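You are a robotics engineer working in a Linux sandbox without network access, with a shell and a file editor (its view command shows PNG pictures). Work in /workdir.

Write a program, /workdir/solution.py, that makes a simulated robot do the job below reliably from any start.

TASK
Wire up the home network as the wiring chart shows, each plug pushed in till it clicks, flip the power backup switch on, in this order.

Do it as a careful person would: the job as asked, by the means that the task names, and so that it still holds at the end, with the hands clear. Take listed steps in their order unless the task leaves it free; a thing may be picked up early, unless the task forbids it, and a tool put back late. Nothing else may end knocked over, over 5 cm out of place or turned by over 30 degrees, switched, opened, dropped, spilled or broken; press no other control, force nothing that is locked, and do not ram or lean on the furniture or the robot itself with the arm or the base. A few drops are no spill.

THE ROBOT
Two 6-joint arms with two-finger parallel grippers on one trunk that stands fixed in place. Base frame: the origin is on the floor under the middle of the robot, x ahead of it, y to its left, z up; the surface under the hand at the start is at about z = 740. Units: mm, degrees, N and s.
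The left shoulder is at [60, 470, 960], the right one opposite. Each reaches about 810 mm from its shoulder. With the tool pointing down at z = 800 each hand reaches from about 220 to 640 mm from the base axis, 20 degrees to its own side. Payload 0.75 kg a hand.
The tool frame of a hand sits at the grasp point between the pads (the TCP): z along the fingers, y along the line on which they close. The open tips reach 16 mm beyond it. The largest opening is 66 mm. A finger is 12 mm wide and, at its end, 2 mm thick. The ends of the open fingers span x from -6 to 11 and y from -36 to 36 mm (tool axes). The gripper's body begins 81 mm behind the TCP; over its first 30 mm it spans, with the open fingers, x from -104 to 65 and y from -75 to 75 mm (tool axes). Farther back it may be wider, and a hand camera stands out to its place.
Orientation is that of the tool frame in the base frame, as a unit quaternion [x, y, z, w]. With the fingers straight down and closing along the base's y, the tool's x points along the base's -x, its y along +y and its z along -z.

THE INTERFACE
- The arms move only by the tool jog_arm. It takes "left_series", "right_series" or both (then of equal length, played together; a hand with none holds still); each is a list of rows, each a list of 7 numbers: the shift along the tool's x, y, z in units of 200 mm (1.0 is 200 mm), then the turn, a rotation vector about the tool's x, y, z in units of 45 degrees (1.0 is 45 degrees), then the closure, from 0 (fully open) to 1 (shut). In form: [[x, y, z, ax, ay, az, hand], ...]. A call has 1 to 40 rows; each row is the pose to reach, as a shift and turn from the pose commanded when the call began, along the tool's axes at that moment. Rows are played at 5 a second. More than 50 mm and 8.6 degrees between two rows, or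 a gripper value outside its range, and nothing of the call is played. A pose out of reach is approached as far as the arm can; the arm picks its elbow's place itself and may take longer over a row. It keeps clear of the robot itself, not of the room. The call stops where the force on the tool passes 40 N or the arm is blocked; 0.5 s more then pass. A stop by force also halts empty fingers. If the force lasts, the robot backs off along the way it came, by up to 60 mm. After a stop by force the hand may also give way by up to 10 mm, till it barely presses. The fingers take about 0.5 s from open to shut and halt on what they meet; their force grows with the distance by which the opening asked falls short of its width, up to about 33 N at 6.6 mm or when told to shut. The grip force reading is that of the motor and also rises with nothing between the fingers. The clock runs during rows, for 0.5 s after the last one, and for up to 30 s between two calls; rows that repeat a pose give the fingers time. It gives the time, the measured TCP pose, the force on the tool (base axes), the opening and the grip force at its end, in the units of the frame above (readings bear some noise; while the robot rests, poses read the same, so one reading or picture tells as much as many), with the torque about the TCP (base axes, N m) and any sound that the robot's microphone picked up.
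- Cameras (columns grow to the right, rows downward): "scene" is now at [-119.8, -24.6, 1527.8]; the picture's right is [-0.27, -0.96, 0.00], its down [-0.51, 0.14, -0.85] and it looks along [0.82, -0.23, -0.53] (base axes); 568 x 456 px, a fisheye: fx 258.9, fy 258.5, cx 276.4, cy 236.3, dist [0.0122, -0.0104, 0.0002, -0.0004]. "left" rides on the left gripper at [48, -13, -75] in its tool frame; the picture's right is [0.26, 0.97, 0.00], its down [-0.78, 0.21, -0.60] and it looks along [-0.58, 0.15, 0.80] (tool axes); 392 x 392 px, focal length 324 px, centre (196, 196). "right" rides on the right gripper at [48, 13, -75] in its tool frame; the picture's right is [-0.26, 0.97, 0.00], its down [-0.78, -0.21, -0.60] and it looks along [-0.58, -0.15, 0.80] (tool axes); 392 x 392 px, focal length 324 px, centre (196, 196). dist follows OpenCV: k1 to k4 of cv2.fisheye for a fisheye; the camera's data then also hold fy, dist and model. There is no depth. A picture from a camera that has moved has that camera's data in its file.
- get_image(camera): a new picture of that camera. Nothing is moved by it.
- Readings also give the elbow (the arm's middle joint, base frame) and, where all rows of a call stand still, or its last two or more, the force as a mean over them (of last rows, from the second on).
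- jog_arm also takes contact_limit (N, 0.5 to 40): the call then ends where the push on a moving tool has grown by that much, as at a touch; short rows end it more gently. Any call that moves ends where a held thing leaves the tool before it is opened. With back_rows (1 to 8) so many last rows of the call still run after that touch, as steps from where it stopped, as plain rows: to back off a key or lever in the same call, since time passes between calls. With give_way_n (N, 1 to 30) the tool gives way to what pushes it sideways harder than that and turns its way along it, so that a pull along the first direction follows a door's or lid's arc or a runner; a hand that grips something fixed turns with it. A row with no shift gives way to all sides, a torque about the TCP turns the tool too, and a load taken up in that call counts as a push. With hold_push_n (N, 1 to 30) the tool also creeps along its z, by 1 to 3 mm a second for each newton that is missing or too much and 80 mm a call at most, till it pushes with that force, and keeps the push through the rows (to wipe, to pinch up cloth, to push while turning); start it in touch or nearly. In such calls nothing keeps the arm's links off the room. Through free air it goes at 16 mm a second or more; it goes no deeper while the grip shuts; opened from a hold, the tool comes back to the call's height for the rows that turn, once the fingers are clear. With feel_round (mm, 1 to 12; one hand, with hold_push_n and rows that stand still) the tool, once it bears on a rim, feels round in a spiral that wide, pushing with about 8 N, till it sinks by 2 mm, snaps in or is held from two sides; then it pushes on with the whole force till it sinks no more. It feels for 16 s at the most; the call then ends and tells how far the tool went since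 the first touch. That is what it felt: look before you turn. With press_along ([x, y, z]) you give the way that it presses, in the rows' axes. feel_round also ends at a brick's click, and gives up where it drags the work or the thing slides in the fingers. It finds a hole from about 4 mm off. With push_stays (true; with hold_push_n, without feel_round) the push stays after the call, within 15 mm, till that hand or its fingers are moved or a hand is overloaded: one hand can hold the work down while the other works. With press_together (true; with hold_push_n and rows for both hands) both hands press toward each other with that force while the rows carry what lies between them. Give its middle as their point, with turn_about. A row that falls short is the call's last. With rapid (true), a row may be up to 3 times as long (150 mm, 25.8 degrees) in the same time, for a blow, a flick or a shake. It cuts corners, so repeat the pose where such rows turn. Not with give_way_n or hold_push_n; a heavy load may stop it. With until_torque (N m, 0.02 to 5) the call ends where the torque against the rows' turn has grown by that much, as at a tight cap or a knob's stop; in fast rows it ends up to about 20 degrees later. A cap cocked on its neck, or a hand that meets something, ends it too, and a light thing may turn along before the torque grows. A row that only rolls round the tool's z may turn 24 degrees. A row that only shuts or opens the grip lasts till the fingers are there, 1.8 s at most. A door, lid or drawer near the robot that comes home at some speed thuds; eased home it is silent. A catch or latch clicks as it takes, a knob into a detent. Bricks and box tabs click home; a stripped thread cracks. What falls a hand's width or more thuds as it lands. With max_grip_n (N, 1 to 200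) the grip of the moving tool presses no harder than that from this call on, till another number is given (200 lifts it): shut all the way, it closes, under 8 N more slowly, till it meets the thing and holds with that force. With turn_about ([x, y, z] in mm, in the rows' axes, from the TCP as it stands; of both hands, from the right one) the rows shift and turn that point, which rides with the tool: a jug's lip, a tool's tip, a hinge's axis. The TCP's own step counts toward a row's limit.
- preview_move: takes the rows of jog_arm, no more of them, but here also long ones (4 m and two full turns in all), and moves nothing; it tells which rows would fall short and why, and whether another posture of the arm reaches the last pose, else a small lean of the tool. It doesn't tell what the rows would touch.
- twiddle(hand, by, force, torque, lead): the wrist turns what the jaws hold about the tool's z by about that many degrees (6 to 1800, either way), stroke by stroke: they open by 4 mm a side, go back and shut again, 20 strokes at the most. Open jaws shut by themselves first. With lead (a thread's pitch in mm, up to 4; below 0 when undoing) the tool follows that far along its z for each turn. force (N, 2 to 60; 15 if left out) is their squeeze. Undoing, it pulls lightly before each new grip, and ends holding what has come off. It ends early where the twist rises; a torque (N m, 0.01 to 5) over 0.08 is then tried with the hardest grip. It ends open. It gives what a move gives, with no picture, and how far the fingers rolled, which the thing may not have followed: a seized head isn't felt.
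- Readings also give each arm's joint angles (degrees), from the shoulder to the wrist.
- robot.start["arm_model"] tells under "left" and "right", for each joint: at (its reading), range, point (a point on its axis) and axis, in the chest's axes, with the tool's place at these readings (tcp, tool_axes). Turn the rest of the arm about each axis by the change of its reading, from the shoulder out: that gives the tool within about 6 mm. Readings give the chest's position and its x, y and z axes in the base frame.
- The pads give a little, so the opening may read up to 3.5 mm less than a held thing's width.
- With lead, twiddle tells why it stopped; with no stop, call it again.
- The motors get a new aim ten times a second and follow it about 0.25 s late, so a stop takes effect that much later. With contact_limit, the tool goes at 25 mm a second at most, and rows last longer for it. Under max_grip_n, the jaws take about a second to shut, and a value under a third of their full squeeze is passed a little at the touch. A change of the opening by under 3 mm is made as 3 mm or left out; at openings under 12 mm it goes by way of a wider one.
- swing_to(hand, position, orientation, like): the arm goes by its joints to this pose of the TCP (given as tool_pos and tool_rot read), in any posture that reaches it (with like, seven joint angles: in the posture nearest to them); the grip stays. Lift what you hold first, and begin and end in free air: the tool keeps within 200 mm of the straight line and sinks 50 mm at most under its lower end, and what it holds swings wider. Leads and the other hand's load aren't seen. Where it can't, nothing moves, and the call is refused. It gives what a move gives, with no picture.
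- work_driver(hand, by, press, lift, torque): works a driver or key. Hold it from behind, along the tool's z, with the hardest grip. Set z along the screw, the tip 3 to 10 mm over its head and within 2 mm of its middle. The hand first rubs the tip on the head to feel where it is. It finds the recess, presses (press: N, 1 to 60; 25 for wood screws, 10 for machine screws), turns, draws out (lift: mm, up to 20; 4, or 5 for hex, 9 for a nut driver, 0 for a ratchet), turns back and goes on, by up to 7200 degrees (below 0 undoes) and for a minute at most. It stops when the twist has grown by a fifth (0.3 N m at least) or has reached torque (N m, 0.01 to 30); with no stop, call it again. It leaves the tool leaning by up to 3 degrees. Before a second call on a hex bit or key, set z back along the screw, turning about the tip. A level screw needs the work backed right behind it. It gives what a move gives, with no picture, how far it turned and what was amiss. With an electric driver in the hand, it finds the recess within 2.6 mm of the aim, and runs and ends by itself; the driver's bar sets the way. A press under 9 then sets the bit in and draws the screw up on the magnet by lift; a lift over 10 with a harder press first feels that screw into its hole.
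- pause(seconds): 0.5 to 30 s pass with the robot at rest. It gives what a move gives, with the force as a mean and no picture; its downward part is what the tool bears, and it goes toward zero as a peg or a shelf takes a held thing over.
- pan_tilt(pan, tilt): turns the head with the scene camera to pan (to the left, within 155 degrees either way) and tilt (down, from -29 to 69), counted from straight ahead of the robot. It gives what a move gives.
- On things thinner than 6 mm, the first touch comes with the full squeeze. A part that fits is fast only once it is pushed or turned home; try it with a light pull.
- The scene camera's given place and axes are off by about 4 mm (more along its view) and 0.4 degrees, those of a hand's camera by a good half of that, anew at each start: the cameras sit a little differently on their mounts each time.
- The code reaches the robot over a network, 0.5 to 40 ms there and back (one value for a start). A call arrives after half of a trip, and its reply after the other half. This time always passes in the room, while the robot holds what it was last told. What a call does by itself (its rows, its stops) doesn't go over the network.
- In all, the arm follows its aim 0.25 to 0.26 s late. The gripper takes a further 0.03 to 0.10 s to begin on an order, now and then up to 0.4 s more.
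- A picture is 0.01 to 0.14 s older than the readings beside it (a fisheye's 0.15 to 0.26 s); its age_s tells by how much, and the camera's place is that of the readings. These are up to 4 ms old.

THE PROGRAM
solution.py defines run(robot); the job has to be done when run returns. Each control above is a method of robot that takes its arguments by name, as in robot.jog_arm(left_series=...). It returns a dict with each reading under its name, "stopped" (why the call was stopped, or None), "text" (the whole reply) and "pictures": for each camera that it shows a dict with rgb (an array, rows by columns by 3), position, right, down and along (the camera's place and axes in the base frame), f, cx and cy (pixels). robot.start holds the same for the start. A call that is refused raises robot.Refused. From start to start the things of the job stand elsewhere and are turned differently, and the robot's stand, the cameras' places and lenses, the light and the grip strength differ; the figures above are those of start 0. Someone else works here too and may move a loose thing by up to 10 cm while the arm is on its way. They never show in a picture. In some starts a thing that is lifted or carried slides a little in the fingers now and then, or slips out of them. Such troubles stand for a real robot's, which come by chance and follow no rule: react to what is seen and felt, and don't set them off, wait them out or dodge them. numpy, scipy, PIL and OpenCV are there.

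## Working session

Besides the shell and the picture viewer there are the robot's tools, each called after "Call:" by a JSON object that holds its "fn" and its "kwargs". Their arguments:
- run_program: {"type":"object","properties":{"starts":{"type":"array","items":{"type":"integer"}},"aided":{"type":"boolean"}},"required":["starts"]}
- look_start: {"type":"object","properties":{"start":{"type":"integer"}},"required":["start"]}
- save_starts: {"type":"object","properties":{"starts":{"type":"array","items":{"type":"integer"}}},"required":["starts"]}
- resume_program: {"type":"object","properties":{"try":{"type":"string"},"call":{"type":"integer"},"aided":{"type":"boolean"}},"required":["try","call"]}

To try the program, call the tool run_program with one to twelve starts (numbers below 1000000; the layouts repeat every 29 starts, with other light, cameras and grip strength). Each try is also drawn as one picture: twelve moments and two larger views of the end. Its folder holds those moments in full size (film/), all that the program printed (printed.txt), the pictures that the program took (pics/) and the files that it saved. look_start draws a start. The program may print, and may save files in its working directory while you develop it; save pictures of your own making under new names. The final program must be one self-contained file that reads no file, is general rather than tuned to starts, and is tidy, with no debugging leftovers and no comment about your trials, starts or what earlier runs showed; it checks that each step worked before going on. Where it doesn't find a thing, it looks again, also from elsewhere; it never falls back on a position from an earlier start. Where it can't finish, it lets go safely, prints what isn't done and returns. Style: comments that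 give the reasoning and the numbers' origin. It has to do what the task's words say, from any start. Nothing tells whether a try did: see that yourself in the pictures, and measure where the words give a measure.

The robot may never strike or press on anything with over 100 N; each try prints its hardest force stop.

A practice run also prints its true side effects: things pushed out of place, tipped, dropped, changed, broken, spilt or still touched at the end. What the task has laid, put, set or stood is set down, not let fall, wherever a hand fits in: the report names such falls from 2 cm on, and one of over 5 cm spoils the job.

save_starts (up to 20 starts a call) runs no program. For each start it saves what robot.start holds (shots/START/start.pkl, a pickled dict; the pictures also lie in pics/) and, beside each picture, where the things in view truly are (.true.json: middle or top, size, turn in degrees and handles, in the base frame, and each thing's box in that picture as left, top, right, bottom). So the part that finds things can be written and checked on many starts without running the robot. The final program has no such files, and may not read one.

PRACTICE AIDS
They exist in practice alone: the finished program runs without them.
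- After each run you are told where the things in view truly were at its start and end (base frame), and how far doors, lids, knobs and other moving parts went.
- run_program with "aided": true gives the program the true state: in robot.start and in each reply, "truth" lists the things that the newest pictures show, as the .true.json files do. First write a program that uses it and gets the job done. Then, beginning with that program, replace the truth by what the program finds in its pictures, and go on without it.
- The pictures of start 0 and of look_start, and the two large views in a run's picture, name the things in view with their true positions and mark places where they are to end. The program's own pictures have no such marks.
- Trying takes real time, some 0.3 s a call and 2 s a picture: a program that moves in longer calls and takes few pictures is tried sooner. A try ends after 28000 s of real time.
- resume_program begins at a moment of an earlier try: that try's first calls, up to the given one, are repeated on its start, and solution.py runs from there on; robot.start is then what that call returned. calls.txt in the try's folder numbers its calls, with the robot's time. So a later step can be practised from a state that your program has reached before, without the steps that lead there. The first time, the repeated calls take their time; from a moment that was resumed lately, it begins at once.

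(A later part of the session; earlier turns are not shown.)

```bash
cd /workdir && cat src/p2_arm.py
```

```text
# ------------------------------------------------------------------------------------------------
# The arms
# ------------------------------------------------------------------------------------------------
FULL_OPENING = 66.0
TIP_Z, TIP_BACK = 16.3, 7.5     # the fingertips' end and its rear corner, in tool axes
# A finger's outline as its camera sees it (tool x, distance outward from the pad, tool z), fitted
# to pictures at several openings: up the outer edge, the tip's three corners, up the inner edge.
FINGER = np.array([[11.9, 11.6, -5.5], [TIP_BACK, 2.1, TIP_Z], [TIP_BACK, 0, TIP_Z],
                   [-2.0, 0, TIP_Z - .2], [-19.0, 4.7, -30.5]])
# How far each joint trails its command through friction, from fits of command against reading.
# At the shoulder that is 8 mm of tool height, so every reversal has to take up this slack first.
SLACK = np.array([.13, 1.0, .22, .15, .2, .1])
STIFFNESS = np.array([4.3, 4.5, 5.0, .9, 2.7, .5])   # N m per degree, from pressing on the table
WRIST_REACH = 585               # shoulder to wrist; the arm is straight, and limp, at 606
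NEAREST = 200                   # from 175 on, the hand meets the arm's own foot
# The robot keeps its gripper clear of its trunk.  By preview_move, these points of the gripper's
# body have to stay ahead of x = 186 in the base frame; the joints' slack adds 5 mm to that.
TRUNK_X = 191
GRIPPER = [(x, y, z) for x, y in ((45, 0), (0, 75), (0, -75), (-104, 0)) for z in (-81, -111)]


def finger_outline(opening, side):
    return FINGER * [1, side, 1] + [0, side * opening / 2, 0]


class Arm:
    """One arm.  Its poses are true ones, in the row frame, as far as they have been learned."""

    def __init__(self, robot, hand, row):
        self.robot, self.hand = robot, hand
        self.side = 1 if hand == 'left' else -1
        model = robot.start['arm_model'][hand]
        self.moving = [0, 1, 3, 4, 5, 6]        # the third of the seven joints is fixed
        chest = np.array(robot.start['chest position'])
        self.zero = np.array(model['at'])[self.moving]
        self.limits = np.array(model['range'])[self.moving]
        self.points = np.array(model['point'])[self.moving] + chest
        axes = np.array(model['axis'])[self.moving]
        self.axes = axes / np.linalg.norm(axes, axis=1)[:, None]
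        self.zero_pose = pose(np.array(model['tcp']) + chest,
                              Rotation.from_matrix(np.transpose(model['tool_axes'])).as_matrix())
        # The camera in the tool frame, from the robot's description.
        s = self.side
        lens = [[.255 * s, .967, 0], [-.7756, .204 * s, -.5975], [-.5775, .153 * s, .802]]
        self.drawn_mount = pose((48, -13 * s, -75),
                                Rotation.from_matrix(np.transpose(lens)).as_matrix())
        self.finger_mount = self.drawn_mount
        self.mount_known = False
        self.row = row
        self.fixes = []
        self.adopt(np.zeros(15))
        self.lag = np.zeros(6)
        self.closure = 0.0
        self.heard = ''                         # the sounds since someone last emptied this
        self.stopped = None                     # why the last move ended early
        self.read(robot.start)

    # ---- kinematics

    def chain(self, angles):
        """Tool poses, joint axes and points on them in the base frame, for rows of joint angles."""
        turns = np.radians(np.atleast_2d(angles) - self.zero)
        R, t = np.tile(np.eye(3), (len(turns), 1, 1)), np.zeros((len(turns), 3))
        axes, points = [], []
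        for axis, point, angle in zip(self.axes, self.points, turns.T[:, :, None, None]):
            axes.append(R @ axis)
            points.append(R @ point + t)
            K = np.cross(np.eye(3), axis)
            R = R @ (np.eye(3) + np.sin(angle) * K + (1 - np.cos(angle)) * K @ K)
            t = points[-1] - R @ point
        T = np.tile(np.eye(4), (len(turns), 1, 1))
        T[:, :3, :3], T[:, :3, 3] = R, t
        return T @ self.zero_pose, np.stack(axes, 1), np.stack(points, 1)

    def joints_for(self, target, angles, free=6):
        """The joint angles nearest to the given ones that put the tool at a base-frame pose.

        If only the first three joints are free, they put it at that pose's place.
        """
        lever = np.repeat([1, 3.5], 3)          # a degree counts as its arc at the 200 mm hand
        for _ in range(25):
            (T,), (axes,), (points,) = self.chain(angles)
            error = (difference(target, T) * lever)[:free]
            if np.abs(error).max() < .02:
                break
            slope = np.c_[np.radians(np.cross(axes, T[:3, 3] - points)), axes] * lever
            slope = slope[:free, :free]
            step = np.linalg.solve(slope @ slope.T + .002 * np.eye(free), slope @ error)
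            angles = angles + np.pad(step, (0, 6 - free)) / max(1, np.abs(step).max() / 20)
        return angles

    def readings_for(self, target, angles, free=6):
        target = inverse(self.frame) @ target
        return self.joints_for(target, angles + self.offsets, free) - self.offsets

    def stretch(self, target):
        """The distance from shoulder to wrist with the tool at the target."""
        return np.linalg.norm(apply(target, (0, 0, -200)) - apply(self.frame, self.points[1]))

    def bearing(self, target):
        """The direction from the shoulder to the wrist, seen from above."""
        return direction_of(apply(target, (0, 0, -200)) - apply(self.frame, self.points[1]))

    def yaw(self, target):
        """The hand's heading, counted the way round that the wrist can turn to it."""
        return self.bearing(target) + wrapped(heading(target) + 180 - self.bearing(target))

    def posture(self, target):
        """The joint angles for a pose, of the wrist's two postures the one that is bent forward."""
        inward = -self.side * self.bearing(target)
        guess = np.array([inward, 0, 80, 0, 95, inward + self.side * self.yaw(target)])
        angles = self.readings_for(target, guess)
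        if angles[4] + self.offsets[4] < 0:
            angles[3:] = angles[3] + 180, -angles[4] - 2 * self.offsets[4], angles[5] + 180
        return wrapped(angles)

    def within_limits(self, angles):
        return np.all((angles > self.limits[:, 0] + 4) & (angles < self.limits[:, 1] - 4))

    def reaches(self, target, stretch=WRIST_REACH):
        if not NEAREST < self.stretch(target) < stretch:
            return False
        angles = self.posture(target)
        # The hand's bend from the forearm.  To pitch up beyond the straight wrist, the forearm has
        # to roll round that singular posture, and it needs some degrees to the side for that.
        roll = np.radians(angles[3])
        down, aside = (angles[4] + self.offsets[4]) * np.array([np.cos(roll), abs(np.sin(roll))])
        return ((down > 6 or aside > max(6, -down)) and self.within_limits(angles)
                and apply(self.chain(angles)[0][0], GRIPPER)[:, 0].min() > TRUNK_X)

    def path(self, target, step):
        """Joint angles along the straight line to the target, at most `step` mm apart.

        Where the wrist would straighten or meet a stop on the way, its joints turn evenly instead.
        """
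        start = self.tool
        way = difference(target, start)
        count = int(max(np.linalg.norm(way[:3]) / step, np.linalg.norm(way[3:]) / 4.5)) + 1
        poses = [moved(start, way * share) for share in np.arange(1, count + 1) / count]
        path = [self.angles]
        for T in poses:
            path.append(self.readings_for(T, path[-1]))
        if all(angles[4] + self.offsets[4] > 4 and self.within_limits(angles)
               for angles in path[1:]):
            return path
        guesses = np.linspace(self.angles, self.posture(target), count + 1)[1:]
        return path[:1] + [self.readings_for(T, guess, 3) for T, guess in zip(poses, guesses)]

    def read(self, reply):
        # The pose is given more finely than the joint angles, so these are worked out from it.
        self.angles = self.joints_for(
            pose(reply[self.hand + '_tool_pos'],
                 Rotation.from_quat(reply[self.hand + '_tool_rot']).as_matrix()),
            np.array(reply[self.hand + '_joint angles'])[self.moving])
        self.opening = reply[self.hand + '_grip_width']
        self.support = reply[self.hand + '_force'][2]

    @property
    def tool(self):
        return self.frame @ self.chain(self.angles + self.offsets)[0][0]

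    @property
    def camera(self):
        return self.tool @ self.mount

    # ---- learning where the hand truly is

    def adopt(self, errors):
        """Takes on six joint offsets, the base's shift and turn, and the camera's turn."""
        self.errors, self.offsets = errors, errors[:6]
        shoulder = pose(self.points[1])
        self.frame = moved(inverse(self.row) @ shoulder, errors[6:12]) @ inverse(shoulder)
        self.mount = pose(axes=turn(*errors[12:])) @ self.finger_mount

    def learn(self, fix):
        """Fits the arm's errors to all camera fixes so far."""
        # Single fixes scatter by 0.4 mm and 0.1 degrees more than their patches account for.
        spread = (np.linalg.inv(fix.information + 1e-4 * np.eye(6))
                  + np.diag(np.repeat([.4, .1], 3) ** 2))
        self.fixes.append((self.angles, fix.camera, np.linalg.cholesky(np.linalg.inv(spread)).T))
        angles, seen, weights = (np.array(column) for column in zip(*self.fixes))

        def residuals(errors):
            self.adopt(errors)
            T = self.frame @ self.chain(angles + self.offsets)[0] @ self.mount
            miss = np.c_[T[:, :3, 3] - seen[:, :3, 3],
                         rotation_vector(T[:, :3, :3] @ seen[:, :3, :3].transpose(0, 2, 1))]
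            return np.einsum('nij,nj->ni', weights, miss).ravel()

        # Expected sizes: the wrist's joints are off the most; the scene camera gave the row's place
        # within about 10 mm and a degree; the table's height is known.
        sigma = [1, 1, 1, 3, 3, 3, 12, 12, 3, .7, .7, 1.2, .3, .3, .3]
        scales = (200, 50, 12, 3, 2) if len(self.fixes) < 12 else (4, 2)
        self.adopt(robust_fit(residuals, self.errors, np.zeros(15), sigma, scales))

    def measure_mount(self, pictures):
        """Finds the camera's place on the hand from the fingers in (picture, opening) pairs."""
        along = np.linspace(.08, .92, 16)[:, None]

        def edges(opening, mount):
            """Pixels on the fingers' two long edges and the tip's, with normals pointing out."""
            pixels, normals = [], []
            for side in (-1, 1):
                corners = finger_outline(opening, side)
                for k, shares in ((0, along), (2, along[4:12:2]), (3, along)):
                    line = project(mount, corners[k] + shares * (corners[k + 1] - corners[k]))
                    way = (line[-1] - line[0]) / np.linalg.norm(line[-1] - line[0])
                    pixels.append(line)
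                    normals.append(np.tile([-way[1] * side, way[0] * side], (len(line), 1)))
            return np.vstack(pixels), np.vstack(normals)

        shift = np.zeros(6)
        for reach in (28, 14, 7, 3):            # pixels; a mount 5 mm off shifts the tips by 18
            marks = []
            for rgb, opening in pictures:
                pixels, normals = edges(opening, moved(self.drawn_mount, shift))
                steps = np.arange(-reach - 2, reach + 2.1, .5)
                profile = sample(cv2.GaussianBlur(grey(rgb), (0, 0), .6),
                                 pixels[:, None] + steps[:, None] * normals[:, None], np.nan)
                rise = np.nan_to_num(profile[:, 4:] - profile[:, :-4])
                contrast = np.nan_to_num(rise / (profile[:, :-4] + .1))
                near = np.abs(np.arange(rise.shape[1]) - contrast.argmax(1)[:, None]) <= 3
                weight = np.clip(rise, 0, None) * near + 1e-9
                marks.append((pixels + normals * (weight @ steps[2:-2] / weight.sum(1))[:, None],
                              normals, contrast.max(1) > .5))

            def residuals(x):
                return np.concatenate([
                    ((edges(opening, moved(self.drawn_mount, x))[0] - at) * normals).sum(1)[clear]
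                    for (_, opening), (at, normals, clear) in zip(pictures, marks)])

            shift = robust_fit(residuals, shift, np.zeros(6), [1, 1, 1, .08, .08, .08],
                               (reach / 2, reach / 4, reach / 8))
        self.finger_mount = moved(self.drawn_mount, shift)
        self.mount_known = True
        self.adopt(self.errors)

    def unhidden(self, margin=3):
        """The pixels that the fingers don't cover."""
        covered = np.zeros((PIXELS, PIXELS), np.uint8)
        for side in (-1, 1):
            p = project(self.mount, finger_outline(self.opening, side))
            outer, inner = (b + 900 * (a - b) / np.linalg.norm(a - b)
                            for a, b in ((p[0], p[1]), (p[4], p[3])))
            fill(covered, np.vstack([outer, p[1:4], inner, outer + inner - p[2]]))
        margin = margin if self.mount_known else 20
        return cv2.dilate(covered, np.ones((2 * margin + 1,) * 2)) == 0

    def picture(self):
        return self.call('get_image', camera=self.hand)['pictures'][self.hand]['rgb']

    def orient(self, rgb, usable):
        """Learns from the row in a picture just taken.  Returns the Fix, or None."""
        practised = len(self.fixes) >= 5
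        # Before anything is learned the camera may be off by 6 degrees and 15 mm: 50 pixels.
        doubt, reach = ((1.0, .3), 9) if practised else ((8, 4), 55)
        fix = locate_camera(rgb, usable, self.camera, doubt, reach)
        if fix is not None and fix.count >= (6 if practised else 25):
            self.learn(fix)
        return fix

    # ---- moving

    def call(self, control, **arguments):
        try:
            reply = getattr(self.robot, control)(**arguments)
        except self.robot.Refused as refusal:
            raise Setback(f'the robot refused a call: {refusal}') from refusal
        self.heard += str(reply.get('heard') or '')
        return reply

    def jog(self, rows, **options):
        """Plays rows; tells whether the call ran to its end."""
        reply = self.call('jog_arm', **{self.hand + '_series': rows}, **options)
        self.read(reply)
        self.stopped = reply['stopped']
        if self.stopped:                        # a stop sets the command to the reading
            self.lag = np.zeros(6)
        return not self.stopped

    def command(self, angles):
        """Plays rows of commanded joint angles; the command so far is the reading plus the lag."""
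        rows = np.vstack([self.angles + self.lag, angles])
        while True:     # a row may be 50 mm and 8.6 degrees long, and turn a joint by 30 degrees
            T = self.chain(rows)[0]
            steps = np.array([difference(after, before) for before, after in zip(T, T[1:])])
            long = np.flatnonzero((np.linalg.norm(steps.reshape(-1, 2, 3), axis=2) > (45, 8)).any(1)
                                  | (np.abs(np.diff(rows, axis=0)).max(1) > 15))
            if not len(long):
                break
            rows = np.insert(rows, long + 1, (rows[long] + rows[long + 1]) / 2, axis=0)
        return all(self.jog([[*step[:3, 3] / 200, *rotation_vector(step[:3, :3]) / 45, self.closure]
                             for step in inverse(T[first]) @ T[first + 1:first + 41]])
                   for first in range(0, len(T) - 1, 40))

    def move(self, target, step=22.0):
        """Goes to the target on a straight line, by at most `step` mm in a row."""
        path, lag, rows = self.path(target, step), self.lag, []
        for before, angles in zip(path, path[1:]):
            # A joint that is to stay within a few hundredths of a degree is left where it is.
            turns = np.abs(angles - before) > .03 / (len(path) - 1)
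            lag = np.where(turns, SLACK * np.sign(angles - before), lag)
            if not rows and np.abs(lag - self.lag).max() > .2:
                rows.append(before + lag)
            rows.append(angles + lag)
        began = self.angles
        if not self.command(rows + rows[-1:]):
            raise Setback(self.stopped)
        # A joint that has truly moved trails by its whole slack, the others by what is left over.
        turned = (np.abs(self.angles - began) > .3) & (np.abs(lag) == SLACK)
        self.lag = np.where(turned, lag, np.clip(rows[-1] - self.angles, -SLACK, SLACK))
        if np.linalg.norm(difference(target, self.tool)) > 20:      # twice what the slack explains
            raise Setback(f'the {self.hand} hand fell short of its aim')

    def travel(self, target, height=110):
        """Goes up till the TCP is at least that high, across, and down to the target."""
        start, end = (pose((0, 0, max(0, height - T[2, 3]))) @ T for T in (self.tool, target))
        way = [start, end]
        if abs(self.yaw(end) - self.yaw(start)) > 120:  # the short way round may meet a stop
            way.insert(1, tool_pose((start[:3, 3] + end[:3, 3]) / 2,
                                    (self.yaw(start) + self.yaw(end)) / 2, 10))
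        for T in way:
            if np.linalg.norm(difference(T, self.tool)) > 6:
                self.move(T)
        if target[2, 3] < height:
            self.move(target)

    def aim(self, angles):
        """Commands these joint angles as they are, and gives the arm time to get there."""
        done = self.command([(self.angles + self.lag + angles) / 2, angles, angles])
        if done:
            self.lag = angles - self.angles
        return done

    def nudge(self, step):
        """Adds a small shift and turn to the command as it stands, so joints keep their slack."""
        return self.aim(self.readings_for(moved(self.tool, step), self.angles) + self.lag)

    def press(self, target, slack, force, point):
        """Aims at the target while pushing with a force (N) at a point.

        A blocked tool that is merely told to go on pushes sideways half as hard as ahead, because
        the joints differ in stiffness.  So force is asked for as the joint torques that make it.
        """
        _, (axes,), (points,) = self.chain(self.angles + self.offsets)
        levers = np.cross(axes, apply(inverse(self.frame), point) - points)
        torques = levers @ (self.frame[:3, :3].T @ force) / 1000
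        return self.aim(self.readings_for(target, self.angles) + slack + torques / STIFFNESS)

    def grip(self, opening):
        self.closure, commanded = 1 - min(1, opening / FULL_OPENING), self.angles + self.lag
        if self.jog([[0, 0, 0, 0, 0, 0, self.closure]] * 3):
            self.lag = commanded - self.angles  # an arm that waits creeps up to its command
```

```bash
cd /workdir && cat t10.py && ls runs/042_start21 runs/042_start21/film | head -40 && sed -n '748,760p' runs/042_start21/calls.txt | cut -c1-300; cat runs/042_start21/printed.txt | cut -c1-260 | head -60
```

```text
import pickle,sys,numpy as np
from scipy.spatial.transform import Rotation as R
np.set_printoptions(precision=1,suppress=True,linewidth=170)
L=pickle.load(open(f'runs/{sys.argv[1]}/log.pkl','rb'))
for i in range(int(sys.argv[2]),int(sys.argv[3])):
    n,k,r=L[i]
    if n!='jog_arm': print(i,n);continue
    h='left' if 'left_series' in k else 'right';rows=np.array(k[h+'_series'])
    Rm=R.from_quat(r[h+'_tool_rot']).as_matrix()
    print(i,len(rows),'cmd',Rm@rows[-1,:3]*200,'pos',np.array(r[h+'_tool_pos']),'q',np.array(r[h+'_joint angles'])[[0,1,3,4,5,6]],'F',np.array(r[h+'_force']).round(),(r['stopped'] or '')[:90],r.get('heard') or '',str(r.get(h+' hand out of reach, approached as far as the arm can',''))[:110])
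runs/042_start21:
calls.txt
film
film.png
log.pkl
notes.pkl
pics
printed.txt
solution.py
trace.txt

runs/042_start21/film:
00_0s.png
01_67s.png
02_121s.png
03_233s.png
04_359s.png
05_610s.png
06_760s.png
07_1047s.png
08_1287s.png
09_1768s.png
10_2063s.png
11_2326s.png
748 1126.6 s jog_arm
749 1128.3 s jog_arm
750 1129.3 s jog_arm
751 1132.0 s jog_arm
752 1136.9 s jog_arm
753 1140.8 s jog_arm
754 1142.0 s jog_arm
755 1143.9 s jog_arm
756 1145.5 s jog_arm
757 1150.1 s jog_arm
758 1151.6 s jog_arm
759 1151.6 s get_image
760 1155.9 s jog_arm
green plug: stopped in row 11 (right hand): the arm was blocked; the commanded pose is now the measured one
Setback: stopped in row 19 (right hand): the force on the tool passed its limit at 40 N (the readings are from after the stop); the commanded pose is now the measured one
blue plug: the left hand fell short of its aim
Setback: the left hand fell short of its aim
blue plug: the left hand fell short of its aim
Setback: the left hand fell short of its aim
All is wired, and the switch is on.
```

```bash
cd /workdir && cat src/p5_job.py
```

```text
# ------------------------------------------------------------------------------------------------
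# The job
# ------------------------------------------------------------------------------------------------
# The rocker switch, by triangulation: its near end, which is pressed for on, and the red mark on
# its far end when it is off and when it is on.
ROCKER, MARK_OFF, MARK_ON = np.array([(51, 160, 75), (66, 160, 74.2), (64, 160, 77.5)])
# A plug in the fingers: its pose in the tool frame, as last seen and when the fingers had just
# shut; the socket that it is meant for; and its pose where it was taken.
Held = namedtuple('Held', 'colour pose gripped socket origin')


class Job:
    def __init__(self, robot):
        self.robot = robot
        self.arms = [Arm(robot, hand, pose()) for hand in ('left', 'right')]
        self.active = None
        self.middle = 0.0               # the row's y straight ahead of the robot
        self.seated = {}                # socket: colour
        self.loose = []                 # Sightings
        self.traces = {colour: np.zeros(PLAN.shape[:2], np.float32) for colour in CHART}
        self.bad_pinches = []           # places at which a cable could not be gripped
        self.spots = {colour: [] for colour in CHART}   # where plugs have been laid down
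        self.held = None
        self.switched = False

    # ---- getting to know the place

    def prepare(self):
        """Finds the row, then lets each arm learn its errors from pictures of it."""
        for arm in self.arms:           # out of the scene camera's way
            arm.move(tool_pose((300, 420 * arm.side, TABLE_Z + 310)))
        for pan, tilt in ((0, 48), (-15, 40), (15, 55)):
            self.robot.pan_tilt(pan=pan, tilt=tilt)
            row, score = find_row(self.robot.get_image(camera='scene')['pictures']['scene'])
            if score > .6:
                break
        else:
            raise Setback('the row of devices was not found')
        self.middle = -row[1, 3]
        for arm in self.arms:
            arm.row = row
            arm.adopt(arm.errors)
        for arm in self.arms[::-1]:
            self.use(arm)
            self.calibrate(arm)

    def calibrate(self, arm):
        # From high and safe to low and close, with all joints at various angles.
        views = [tool_pose((x, self.middle + y * arm.side, z), yaw * arm.side, pitch)
                 for x, y, z, yaw, pitch in (
                     (-150, 250, 170, 0, 10), (-100, 330, 130, -25, 5), (-110, 300, 70, -20, 30),
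                     (-80, 200, 65, 20, 20), (-140, 130, 120, 25, 25), (-90, 60, 110, -20, 25),
                     (-60, 30, 60, 0, 35), (-160, 50, 70, -15, 20))]
        arm.move(views[0])
        pictures = []
        for opening in (30, FULL_OPENING):
            arm.grip(opening)
            pictures.append((arm.picture(), arm.opening))
        arm.measure_mount(pictures)
        for view in views:
            arm.move(view)
            arm.orient(arm.picture(), arm.unhidden())
        if len(arm.fixes) < 5:
            raise Setback(f'the {arm.hand} hand could not make out the row')

    def park(self, arm):
        arm.travel(tool_pose((-220, self.middle + 420 * arm.side, 250)))

    def use(self, arm):
        """Only one arm works at a time; the other waits high up on its own side."""
        if self.active not in (None, arm):
            self.park(self.active)
        self.active = arm

    # ---- looking

    def observe(self, sockets_too=False):
        """Takes a picture with the working hand, and learns from the row in it."""
        arm = self.active
        rgb, known = arm.picture(), arm.unhidden()
        for socket, colour in self.seated.items():
            known &= ~silhouette(arm.camera, colour, home(socket), 4)
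        own = self.held and silhouette(arm.camera, self.held.colour, arm.tool @ self.held.pose, 8)
        arm.orient(rgb, known & ~own if self.held else known)
        if sockets_too:
            return View(rgb, arm.camera, arm.unhidden(), raised=True)
        return View(rgb, arm.camera, known, raised=bool(self.held))

    def face(self, point, distance, yaws=(0,), arms=None, steepest=-20):
        """Brings a hand's camera over a point, as steeply as it can be.  Tells whether one can."""
        arms = arms or sorted(self.arms, key=lambda arm: -arm.side * (point[1] - self.middle))
        for pitch, turned, arm in ((p, y, a) for p in range(steepest, 41, 10) for a in arms
                                   for y in (*yaws, -25 * a.side)):
            tool = tool_pose((0, 0, 0), turned, pitch)
            # The fingers hide the lower part of the picture, so the point goes above its middle.
            tool = pose(point - apply(tool @ arm.mount, (0, -.1 * distance, distance))) @ tool
            if tool[2, 3] > 65 and arm.reaches(tool) and not collides(
                    tool, FULL_OPENING, obstacles(self.seated), 12):
                self.use(arm)
                arm.travel(tool)
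                if arm.opening < 50:
                    arm.grip(FULL_OPENING)
                return True
        return False

    def look(self, point, *how):
        """Looks down on a point and notes what lies around it.  Returns the View, or None."""
        if not self.face(np.array(point, float), *how):
            return None
        view = self.observe()
        seen = view.at(view.table, plan_at(CABLE)) > .9
        for colour, trace in self.traces.items():
            trace[seen] = view.at(view.lead[colour], plan_at(CABLE))[seen]
        found = [plug for colour in CHART if self.open_sockets(colour)
                 for plug in view.loose_plugs(colour)]
        self.loose = found + [old for old in self.loose if not view.shows(old.pose)
                              and not any(same_plug(new, old) for new in found)]
        return view

    def open_sockets(self, colour):
        return [socket for socket in CHART[colour][1:] if socket not in self.seated]

    def anchors(self, colour):
        """The places where a lead's cable comes out of its seated plugs."""
        return [np.array([-BODY - SLEEVE, SOCKET_Y[socket]])
                for socket in CHART[colour][1:] if socket in self.seated]

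    def sighted(self, colour):
        return [plug for plug in self.loose if plug.colour == colour]

    def forget(self, colour):
        self.loose = [plug for plug in self.loose if plug.colour != colour]
        self.traces[colour][:] = 0

    def missing(self, colour):
        return len(self.sighted(colour)) < len(self.open_sockets(colour))

    def search(self, colour, places):
        """Looks at one place after another till no loose plug of this colour is missing."""
        for x, y in places:
            if self.missing(colour):
                self.look((x, y, 0), 290)

    def sweep(self, colour, yaw):
        """Searches the whole table, first along the lead's cable and before its socket."""
        self.forget(colour)
        socket = circle((-130, SOCKET_Y[self.open_sockets(colour)[0]]), 2)
        unseen = (np.abs(PLAN - (-170, 5)) < (155, 435)).all(-1)
        for _ in range(20):
            if not (self.missing(colour) and unseen.any()):
                return
            away = distance_to((self.traces[colour] >= .5) | socket)
            x, y = PLAN[unseen][away[unseen].argmin()]
            unseen &= ~circle((x, y), 50)
            view = self.look((np.clip(x, -250, -60), y, 0), 290, [yaw])
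            if view:                    # a plug is found only where 30 mm show all round it
                hidden = view.at(view.known, plan_at(CABLE)) < .9
                unseen &= widened(hidden, 30) | ~circle(view.camera[:2, 3], 300)

    def survey(self):
        # Pictures from 290 mm span 340 mm, so places 150 mm apart show everything twice.
        for y in np.arange(370, -400, -150):
            for x in (-250, -115):
                self.look((x, y, 0), 290)

    def course(self, colour):
        """The places that a lead covers: the largest patch of its colour, bridged where others
        cross it.  That leaves out shadows which pass for black."""
        mask = cv2.morphologyEx(np.uint8(self.traces[colour] > .5), cv2.MORPH_OPEN, np.ones((2, 2)))
        labels = cv2.connectedComponents(cv2.dilate(mask, np.ones((17, 17))))[1] * mask
        return PLAN[labels == np.bincount(labels[labels > 0], minlength=2)[1:].argmax() + 1]

    def clutter(self, colour):
        """A map of what is in a lead's way: the other leads, and all under the finished ones."""
        others = sum(trace for name, trace in self.traces.items() if name != colour)
        loops = [under_loop(name) for name in CHART
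                 if name != colour and not self.open_sockets(name)]
        return np.clip(others + sum(loops), 0, 1)

    # ---- dragging leads into the open

    def open_end(self, colour):
        """The place midway between a loose lead's plugs."""
        plugs, course = [plug.pose[:2, 3] for plug in self.sighted(colour)], self.course(colour)
        if len(plugs) != 2:             # an untouched lead has them toward the row
            plugs = course[course[:, 0] > course[:, 0].max() - 50]
        return np.mean(plugs, 0)

    def pinch_pose(self, arm, yaw, pitch, place, leans):
        """The hand on a cable; near the robot it has to lean away from the trunk.  Or None."""
        tools = (pinch(place, yaw, pitch, lean) for lean in leans)
        return next((tool for tool in tools if arm.reaches(tool, WRIST_REACH - 10)
                     and not collides(tool, 20, obstacles(self.seated))), None)

    def ways_to_pinch(self, place, direction, arms):
        """The arms, yaws and pitches with which a cable can be pinched, best first."""
        # Of the two ways round, the hand takes the one that points away from its own side.
        ways = [(arm, wrapped(2 * (direction + 70 * arm.side)) / 2 - 70 * arm.side, pitch)
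                for pitch in (0, 20, -20, 35)
                for arm in sorted(arms, key=lambda arm: -arm.side * (place[1] - self.middle))]
        # Leaning by more than 10 degrees, the upper finger would pass over the cable.
        return [way for way in ways if self.pinch_pose(*way, place, (0, 10)) is not None]

    def pinches(self, colour, merit):
        """Places to pinch a cable and its direction there, best first.

        Their merit is given for each place of the lead's course, as mm from its ends.
        """
        course = self.course(colour)
        if len(course) < 400:           # less than a third of a lead
            return
        merit = (merit - 400 * on_plan(cv2.blur(self.clutter(colour), (25, 25)), course)
                 - 5 * np.maximum(0, EDGE - course[:, 0]))
        for place in self.bad_pinches:
            merit[np.linalg.norm(course - place, axis=1) < 15] = 0
        while merit.max() > 80:         # nearer to an end, the lead no longer follows as a whole
            near = np.linalg.norm(course - course[merit.argmax()], axis=1) < 11
            merit[near] = 0
            place = course[near].mean(0)
            yield place, direction_of(np.linalg.svd(course[near] - place)[2][0])

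    def useful_drags(self, colour, bend, avoid):
        """The drags that leave a lead's plugs easier to take than now, best first.

        The lead has to get off the places that are marked in the map `avoid`.
        """
        course, front, clutter = self.course(colour), self.open_end(colour), self.clutter(colour)
        away = np.linalg.norm(course - bend, axis=1)
        ends = course[away > min(np.linalg.norm(front - bend), away.max()) - 35]
        crowding, others = cv2.blur(clutter, (41, 41)), widened(clutter, 12)
        sockets = np.array([(0, SOCKET_Y[socket]) for socket in CHART[colour][1:]])
        _, helper, pitch = self.inserters(colour, CHART[colour][1])[0]

        def trouble(drag):
            plugs, whole = dragged(ends[::8], drag), dragged(course[::8], drag)
            middle = dragged(front, drag)
            tool = tool_pose((*plugs.mean(0), 20), direction_of(middle - drag.places[-1]), pitch)
            # When the first end is plugged in, the other one is pulled to within 220 mm of it.
            way = max(sockets - middle, key=np.linalg.norm)
            pulled = plugs + way * max(0, 1 - 220 / np.linalg.norm(way))
            return (30 * on_plan(crowding, plugs, 1).mean() + 6 * on_plan(clutter, whole, 1).mean()
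                    + 2.5 * on_plan(crowding, pulled, 1).mean()
                    + max(0, np.linalg.norm(way) - 270) / 60
                    + ramp(helper.stretch(tool), WRIST_REACH - 60, WRIST_REACH)
                    + 3 * ramp(plugs[:, 0].min(), EDGE + 70, EDGE + 20)
                    + min(5, on_plan(avoid, whole).sum()))

        def effort(drag):
            sweeping = np.mean([on_plan(others, dragged(course[::8], drag, k)).mean()
                                for k in range(11, 32, 4)])
            return (1 + np.linalg.norm(np.diff(drag.places, axis=0), axis=1).sum() / 600
                    + drag.squeeze / 15 + 10 * sweeping)

        as_it_lies = trouble(Drag([bend], [0], 0))
        options = sorted(((trouble(drag) + effort(drag), drag) for drag in drags(bend, front)),
                         key=lambda option: option[0])
        return [drag for cost, drag in options[:25] if cost < as_it_lies]

    def plan_drag(self, colour, avoid, arms):
        """The arm and its poses for dragging a lead to a better place, or None."""
        if not len(self.course(colour)):
            return None
        away = np.linalg.norm(self.course(colour) - self.open_end(colour), axis=1)
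        pinches = ((bend, self.ways_to_pinch(bend, direction, arms))
                   for bend, direction in self.pinches(colour, away))
        for bend, ways in islice((pinch for pinch in pinches if pinch[1]), 3):
            options = self.useful_drags(colour, bend, avoid)
            if not options:
                break
            for drag, (arm, yaw, pitch) in product(options, ways):
                tools = (self.pinch_pose(arm, yaw + drag.turns[k], pitch, drag.places[k],
                                         (0, 10, 20, 30)) for k in (31, 23, 15, 7, 0))
                tools = list(takewhile(lambda tool: tool is not None, tools))
                if len(tools) == 5:
                    return arm, tools[::-1]
        return None

    def draw_out(self, colour, avoid):
        """Drags a lead by its bend, if that helps.  Tells whether it touched the lead."""
        plan = self.plan_drag(colour, avoid, self.arms)
        if plan:
            arm, tools = plan
            self.look((*tools[0][:2, 3], 0), 220, [arm.yaw(tools[0])], [arm])
            plan = self.plan_drag(colour, avoid, [arm])
        if plan is None:
            return False
        arm, tools = plan
        front = self.open_end(colour)
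        end = self.drag(colour, arm, tools, 18)     # the fingertips pass over loose plugs
        plugs = apply(end @ inverse(tools[0]), (*front, 0))[:2]
< truncated lines 293-726 >
    def back_off(self):
        arm = self.active
        arm.move(pose((-8, 0, 0)) @ arm.tool, step=2)
        away = -BODY / 2 - shape_of(self.held.colour).nose - 42 - (arm.tool @ self.held.pose)[0, 3]
        arm.move(pose((away, 0, 0)) @ arm.tool, step=6)

    def plug_in(self):
        """Pushes the held plug home.  After a miss the likeliest place left is tried next."""
        arm, colour, socket = self.active, self.held.colour, self.held.socket
        places = lattice(np.arange(-5, 5.1, .25), np.arange(-6, 6.1, .25), [0])[:, :2]
        belief = (1 + (places ** 2 / [1.0, 1.7]).sum(1) / 3) ** -2.5

        def catches(landed):            # a socket's funnel takes a tip that is 1.5 mm off
            return ramp(np.abs(places - landed).max(1), 2.0, 1.0)

        offset, endings = np.zeros(2), Counter()
        while endings.total() < 9 and endings['stuck'] < 2 and endings['missed'] < 5:
            self.check_grip()
            tool = home(socket) @ inverse(self.held.pose)
            if not arm.reaches(tool, 600) or collides(tool, arm.opening, obstacles([]), -1):
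                raise Setback('the plug has tipped in the fingers')
            ending, landed = self.push(offset)
            if ending == 'home':
                self.seated[socket] = colour
                self.let_go()
                return
            endings[ending] += 1
            if ending != 'blocked':
                belief = belief * (1 - (.9 if ending == 'missed' else .3) * catches(landed))
                offset = max(places[::7], key=lambda place: belief @ catches(place))
            self.back_off()
        raise Setback('the plug would not go in')

    def bring_in(self):
        """Carries the held plug to its socket and plugs it in."""
        colour, held, _, socket, _ = self.held
        before = pose((-shape_of(colour).nose - 42, 0, 0)) @ home(socket)
        self.active.travel(before @ inverse(held), 90)
        self.plug_in()

    def handle(self, plug, socket, grasp):
        """Takes a plug and plugs it in or lays it down, then looks where its lead has got to.

        Tells whether all went as planned.
        """
        colour, went_well = plug.colour, True
        places = [other.pose[:2, 3] for other in self.sighted(colour) if other is not plug]
        try:
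            grasp = self.take(plug, socket, grasp)
            if self.liftable(colour):
                places.insert(0, self.lift_out())
            if grasp.socket:
                self.bring_in()
        except Setback as setback:
            print(f'{colour} plug: {setback}')
            went_well = False
        self.forget(colour)
        if socket not in self.seated:
            places[:0] = self.put_down() + [plug.pose[:2, 3]]
        # An end that is dragged follows the other one.
        between = (plug.pose[1, 3] + SOCKET_Y[socket]) / 2
        self.search(colour, places + [(-130, between), (-220, plug.pose[1, 3])])
        return went_well

    def put_down(self):
        """Empties the working hand and lifts it.  Returns the place of a plug that it let go."""
        arm = self.active
        if self.holding():
            spot = self.free_spot()
            try:
                self.lay_down(spot)
                return [spot[:2, 3]]
            except Setback as setback:  # then it goes down right where it is
                print(f'Setback: {setback}')
                arm.move(pose((0, 0, min(0, 3 - lowest_tip(arm.tool, 0)))) @ arm.tool, step=6)
        places = [arm.tool[:2, 3]] if self.held else []
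        if self.held or arm.tool[2, 3] < 60:
            self.let_go()
        return places

    def look_closely(self, plug, arm):
        """Things move, so a plug is taken only after a close look.  Returns that View."""
        view = self.look(plug.pose[:3, 3], 190, [heading(plug.pose)], [arm])
        self.loose = [other for other in self.loose if other is not plug]
        found = any(same_plug(new, plug) for new in self.loose)
        body = apply(plug.pose, lattice(np.arange(-12, 13, 2), np.arange(-4, 5, 2), [0]))
        if view and not found and view.at(view.lead[plug.colour], body[None]).mean() > .25:
            # It is still there, but something hangs over it.
            self.loose.append(plug._replace(view=view, covered=np.ones(len(ALONG), bool)))
        return view

    def grip_seated(self, socket, gap):
        """Takes hold of a plug that is in its socket but for a gap."""
        colour = self.seated[socket]
        _, arm, pitch = self.inserters(colour, socket)[0]
        shape, plug = shape_of(colour), pose((-gap, 0, 0)) @ home(socket)
        grasp = Grasp(0, arm, plug @ hold(colour, pitch), shape.width + 10 + gap, socket)
        self.hover(arm, grasp.tool, 40)
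        self.come_down(grasp, shape.height)
        self.seize(colour, plug, socket)

    def strain(self, forces):
        """Pushes the held plug along its socket with one force (N) after another, or pulls it.

        Tells whether the hand went as far as the plug's nose is long.
        """
        arm, way, began = self.active, np.sign(forces[0]), self.active.tool[0, 3]
        ahead = arm.readings_for(pose((3 * way, 0, 0)) @ arm.tool, arm.angles)
        slack, place = SLACK * np.sign(ahead - arm.angles), self.held.origin[:3, 3]
        for force in forces:
            going = arm.press(pose((.6 * way, 0, 0)) @ arm.tool, slack, (force, 0, 0), place)
            free = abs(arm.tool[0, 3] - began) > shape_of(self.held.colour).nose
            if free or not going:
                break
        arm.aim(arm.angles)
        return free

    def start_over(self, colour):
        """Unplugs a half-wired lead whose other end can't be got at, and lays it out anew."""
        (socket,) = (end for end in CHART[colour][1:] if end in self.seated)
        self.grip_seated(socket, 0)
        if not self.strain((-6, -10, -14, -18) + (-21,) * 6):   # no harder than it was pushed in
            self.let_go()
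            raise Setback(f'the {colour} plug is held fast in its socket')
        del self.seated[socket]
        self.forget(colour)
        self.back_off()
        place = self.lift_out()
        self.bring_in()
        self.search(colour, [place])

    def wire(self, colour):
        """Works on one lead till both its ends are in or a plug is out.  False if it gives up."""
        sweeps, tugs, swings, mishaps, drags_tried, close = 0, 0, 0, 0, Counter(), None
        for _ in range(30):
            if not self.open_sockets(colour) or self.popped():
                return True
            plug, socket, grasp = self.choose(colour, close)
            if grasp and plug.view is not close:
                close = self.look_closely(plug, grasp.arm)
                continue
            ready = self.liftable(colour) and grasp and grasp.cost < 5 and mishaps < 2
            if not ready and self.make_room(colour, drags_tried, mishaps):
                continue
            if plug is None and self.anchors(colour) and swings < sweeps:
                swings += 1
                if self.swing(colour):
                    continue
            stuck = grasp is None or mishaps > 1
            if plug and not ready and tugs < 3 and (
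                    stuck or grasp.cost > 8 or self.caught(plug, socket)):
                tugs, mishaps = tugs + 1, 0
                if self.tug(plug, socket) or stuck and self.anchors(colour) and self.swing(colour):
                    continue
            if grasp and mishaps < 4:
                mishaps += not self.handle(plug, socket, grasp)
            elif not grasp and sweeps < 3:
                self.sweep(colour, (0, -40, 40)[sweeps])
                sweeps += 1
            else:
                break
        if len(self.anchors(colour)) != 1:
            return False
        self.start_over(colour)
        return True

    # ---- checking

    def popped(self):
        return any('pop' in arm.heard for arm in self.arms)

    def inspect(self):
        """Looks at every plug in its socket; one that has come out has to be plugged in again.

        Returns how far (mm) each of the others seems to have been drawn out.
        """
        for arm in self.arms:
            arm.heard = ''
        view, gaps = None, {}
        for socket in sorted(self.seated, key=lambda socket: -self.active.side * SOCKET_Y[socket]):
            colour, fits = self.seated[socket], []
            for yaw in (None, 0, 35, -35):      # at first, the last picture may do
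                place = home(socket)[:3, 3] - (0, 40 * self.active.side, 0)
                if yaw is not None and self.face(place, 190, [yaw]):
                    view = self.observe(sockets_too=True)
                if view and view.shows(home(socket)):
                    fits.append(fit_seated(colour, view, home(socket)))
                # Plugs that are home agree by 0.8 (black ones) to 1, and seem up to 0.7 mm out.
                clear = [gap for gap, agreement in fits if agreement > .7]
                gap, agreement = max(fits, key=lambda fit: fit[1], default=(0, 0))
                if agreement > .85 and np.median(clear) < .75:
                    break
            if agreement < .5:
                del self.seated[socket]
            else:
                gaps[socket] = max(0, np.median(clear or gap))
        return gaps

    def press_home(self, socket, gap):
        """Grips a plug in its socket and presses it in; one that hangs loose is plugged in anew."""
        self.grip_seated(socket, gap)
        arm = self.active
        clicks = arm.heard.count('snap')
        self.strain((5, 10, 14, 16) + (19, 21, 21) * int(gap > 1.5))
        # A socket's catch holds over the last 4 mm; from farther out the plug has to click again.
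        if gap > 3 and arm.heard.count('snap') == clicks:
            del self.seated[socket]
            self.back_off()
            self.plug_in()
        else:
            self.let_go()

    def wire_all(self):
        """Wires lead after lead, and inspects the sockets after any pop and at the end.

        A jerk on a cable can draw its plug out by 3 mm without a sound, and pictures tell that only
        within 1.5 mm.  So when all are in, each plug is pressed home once more.
        """
        self.survey()
        tries, put_off, gaps = Counter(), Counter(), None
        for _ in range(100):
            todo = [colour for colour in CHART if self.open_sockets(colour) and tries[colour] < 6]
            due = [socket for socket, gap in (gaps or {}).items()
                   if (gap > 2 or not todo) and tries[socket] < 4]
            try:
                if self.popped() or (gaps is None and not todo):
                    gaps = self.inspect()
                elif due:
                    socket = min(due, key=lambda socket: -self.active.side * SOCKET_Y[socket])
                    tries[socket] += 1
                    self.press_home(socket, gaps.pop(socket))
                elif todo:              # a hard lead waits till the others are out of its way
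                    colour, gaps = min(todo, key=lambda colour: put_off[colour]), None
                    tries[colour] += 1
                    put_off[colour] += not self.wire(colour)
                else:
                    return
            except TROUBLES as setback:
                print(f'Setback: {setback}')
                self.put_down()

    # ---- the switch

    def switch_is_on(self):
        """Tells by the red mark, which rises by 3 mm; seen from a low angle that shifts it."""
        arm = self.active
        if not self.face(MARK_ON, 170, [0], [arm], 20):
            raise Setback('the switch can\'t be looked at')
        rgb = arm.picture()
        arm.orient(rgb, arm.unhidden())
        far_end = lattice(np.arange(58, 74, .25), np.arange(154, 166, .25), [75])
        pixels = project(arm.camera, far_end)
        colours = sample(rgb.astype(np.float32), pixels[None])[0] + 8
        red = np.log(colours[:, 0] / colours[:, 1])
        weight = np.clip(red - (np.median(red) + red.max()) / 2, 0, None) + 1e-9
        mark = weight @ pixels / weight.sum()
        off, on = np.linalg.norm(project(arm.camera, [MARK_OFF, MARK_ON]) - mark, axis=1)
        return on < off

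    def ways_to_switch(self):
        """The arms and poses that put the shut fingertips on the rocker's near end, best first."""
        # Pitched like this, the tips touch with one corner and the hand stays off the chart.
        for pitch, yaw, arm in product((25, 35, 45), (0, 20, 40), self.arms):
            tool = tool_pose((0, 0, 0), -yaw * arm.side, pitch)
            tool = pose(ROCKER - apply(tool, FINGER[2])) @ tool
            if (arm.reaches(pose((0, 0, 25)) @ tool, WRIST_REACH - 15)
                    and not collides(pose((0, 0, 6)) @ tool, 0, obstacles(self.seated))):
                yield arm, tool

    def press_rocker(self, tool):
        """Lowers the shut fingertips through this pose, mm by mm, till the switch clicks."""
        arm = self.active
        arm.travel(pose((0, 0, 25)) @ tool)
        arm.grip(0)
        arm.move(pose((0, 0, 9)) @ tool, step=6)
        arm.nudge(difference(pose((0, 0, 6)) @ tool, arm.tool))
        clicks = arm.heard.count('click')
        for _ in range(12):             # 6 mm of way, then at most 15 N on the arm's spring
            step = difference(tool, arm.tool) / 2
            step[2] = -1
            if not arm.nudge(step) or arm.heard.count('click') > clicks:
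                break
        arm.move(pose((0, 0, 30)) @ arm.tool, step=8)

    def flip_switch(self):
        """Presses the switch, in one way after another, till it is seen to be on."""
        for arm, tool in islice(cycle(self.ways_to_switch()), 4):
            try:
                self.use(arm)
                self.switch_is_on()     # its picture lets the arm learn this posture
                self.press_rocker(tool)
                self.switched = self.switch_is_on()
            except TROUBLES as setback:
                print(f'Switch: {setback}')
            if self.switched:
                return

    def withdraw(self):
        """Lays down whatever is held and takes the working hand away from the table."""
        if self.active:
            self.put_down()
            self.park(self.active)


def run(robot):
    job = Job(robot)
    try:
        job.prepare()
        job.wire_all()
        if len(job.seated) == 2 * len(CHART):   # the power comes on only when all is wired
            job.flip_switch()
    except TROUBLES as setback:
        print(f'Stopped: {setback}')
    try:
        job.withdraw()
    except TROUBLES as setback:
        print(f'The hand could not be withdrawn: {setback}')
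    undone = [f'{colour} lead to {device} {label}' for colour in CHART
              for device, label in job.open_sockets(colour)]
    if not job.switched:
        undone.append('power backup switch')
    print('Not done: ' + ', '.join(undone) if undone else 'All is wired, and the switch is on.')
```

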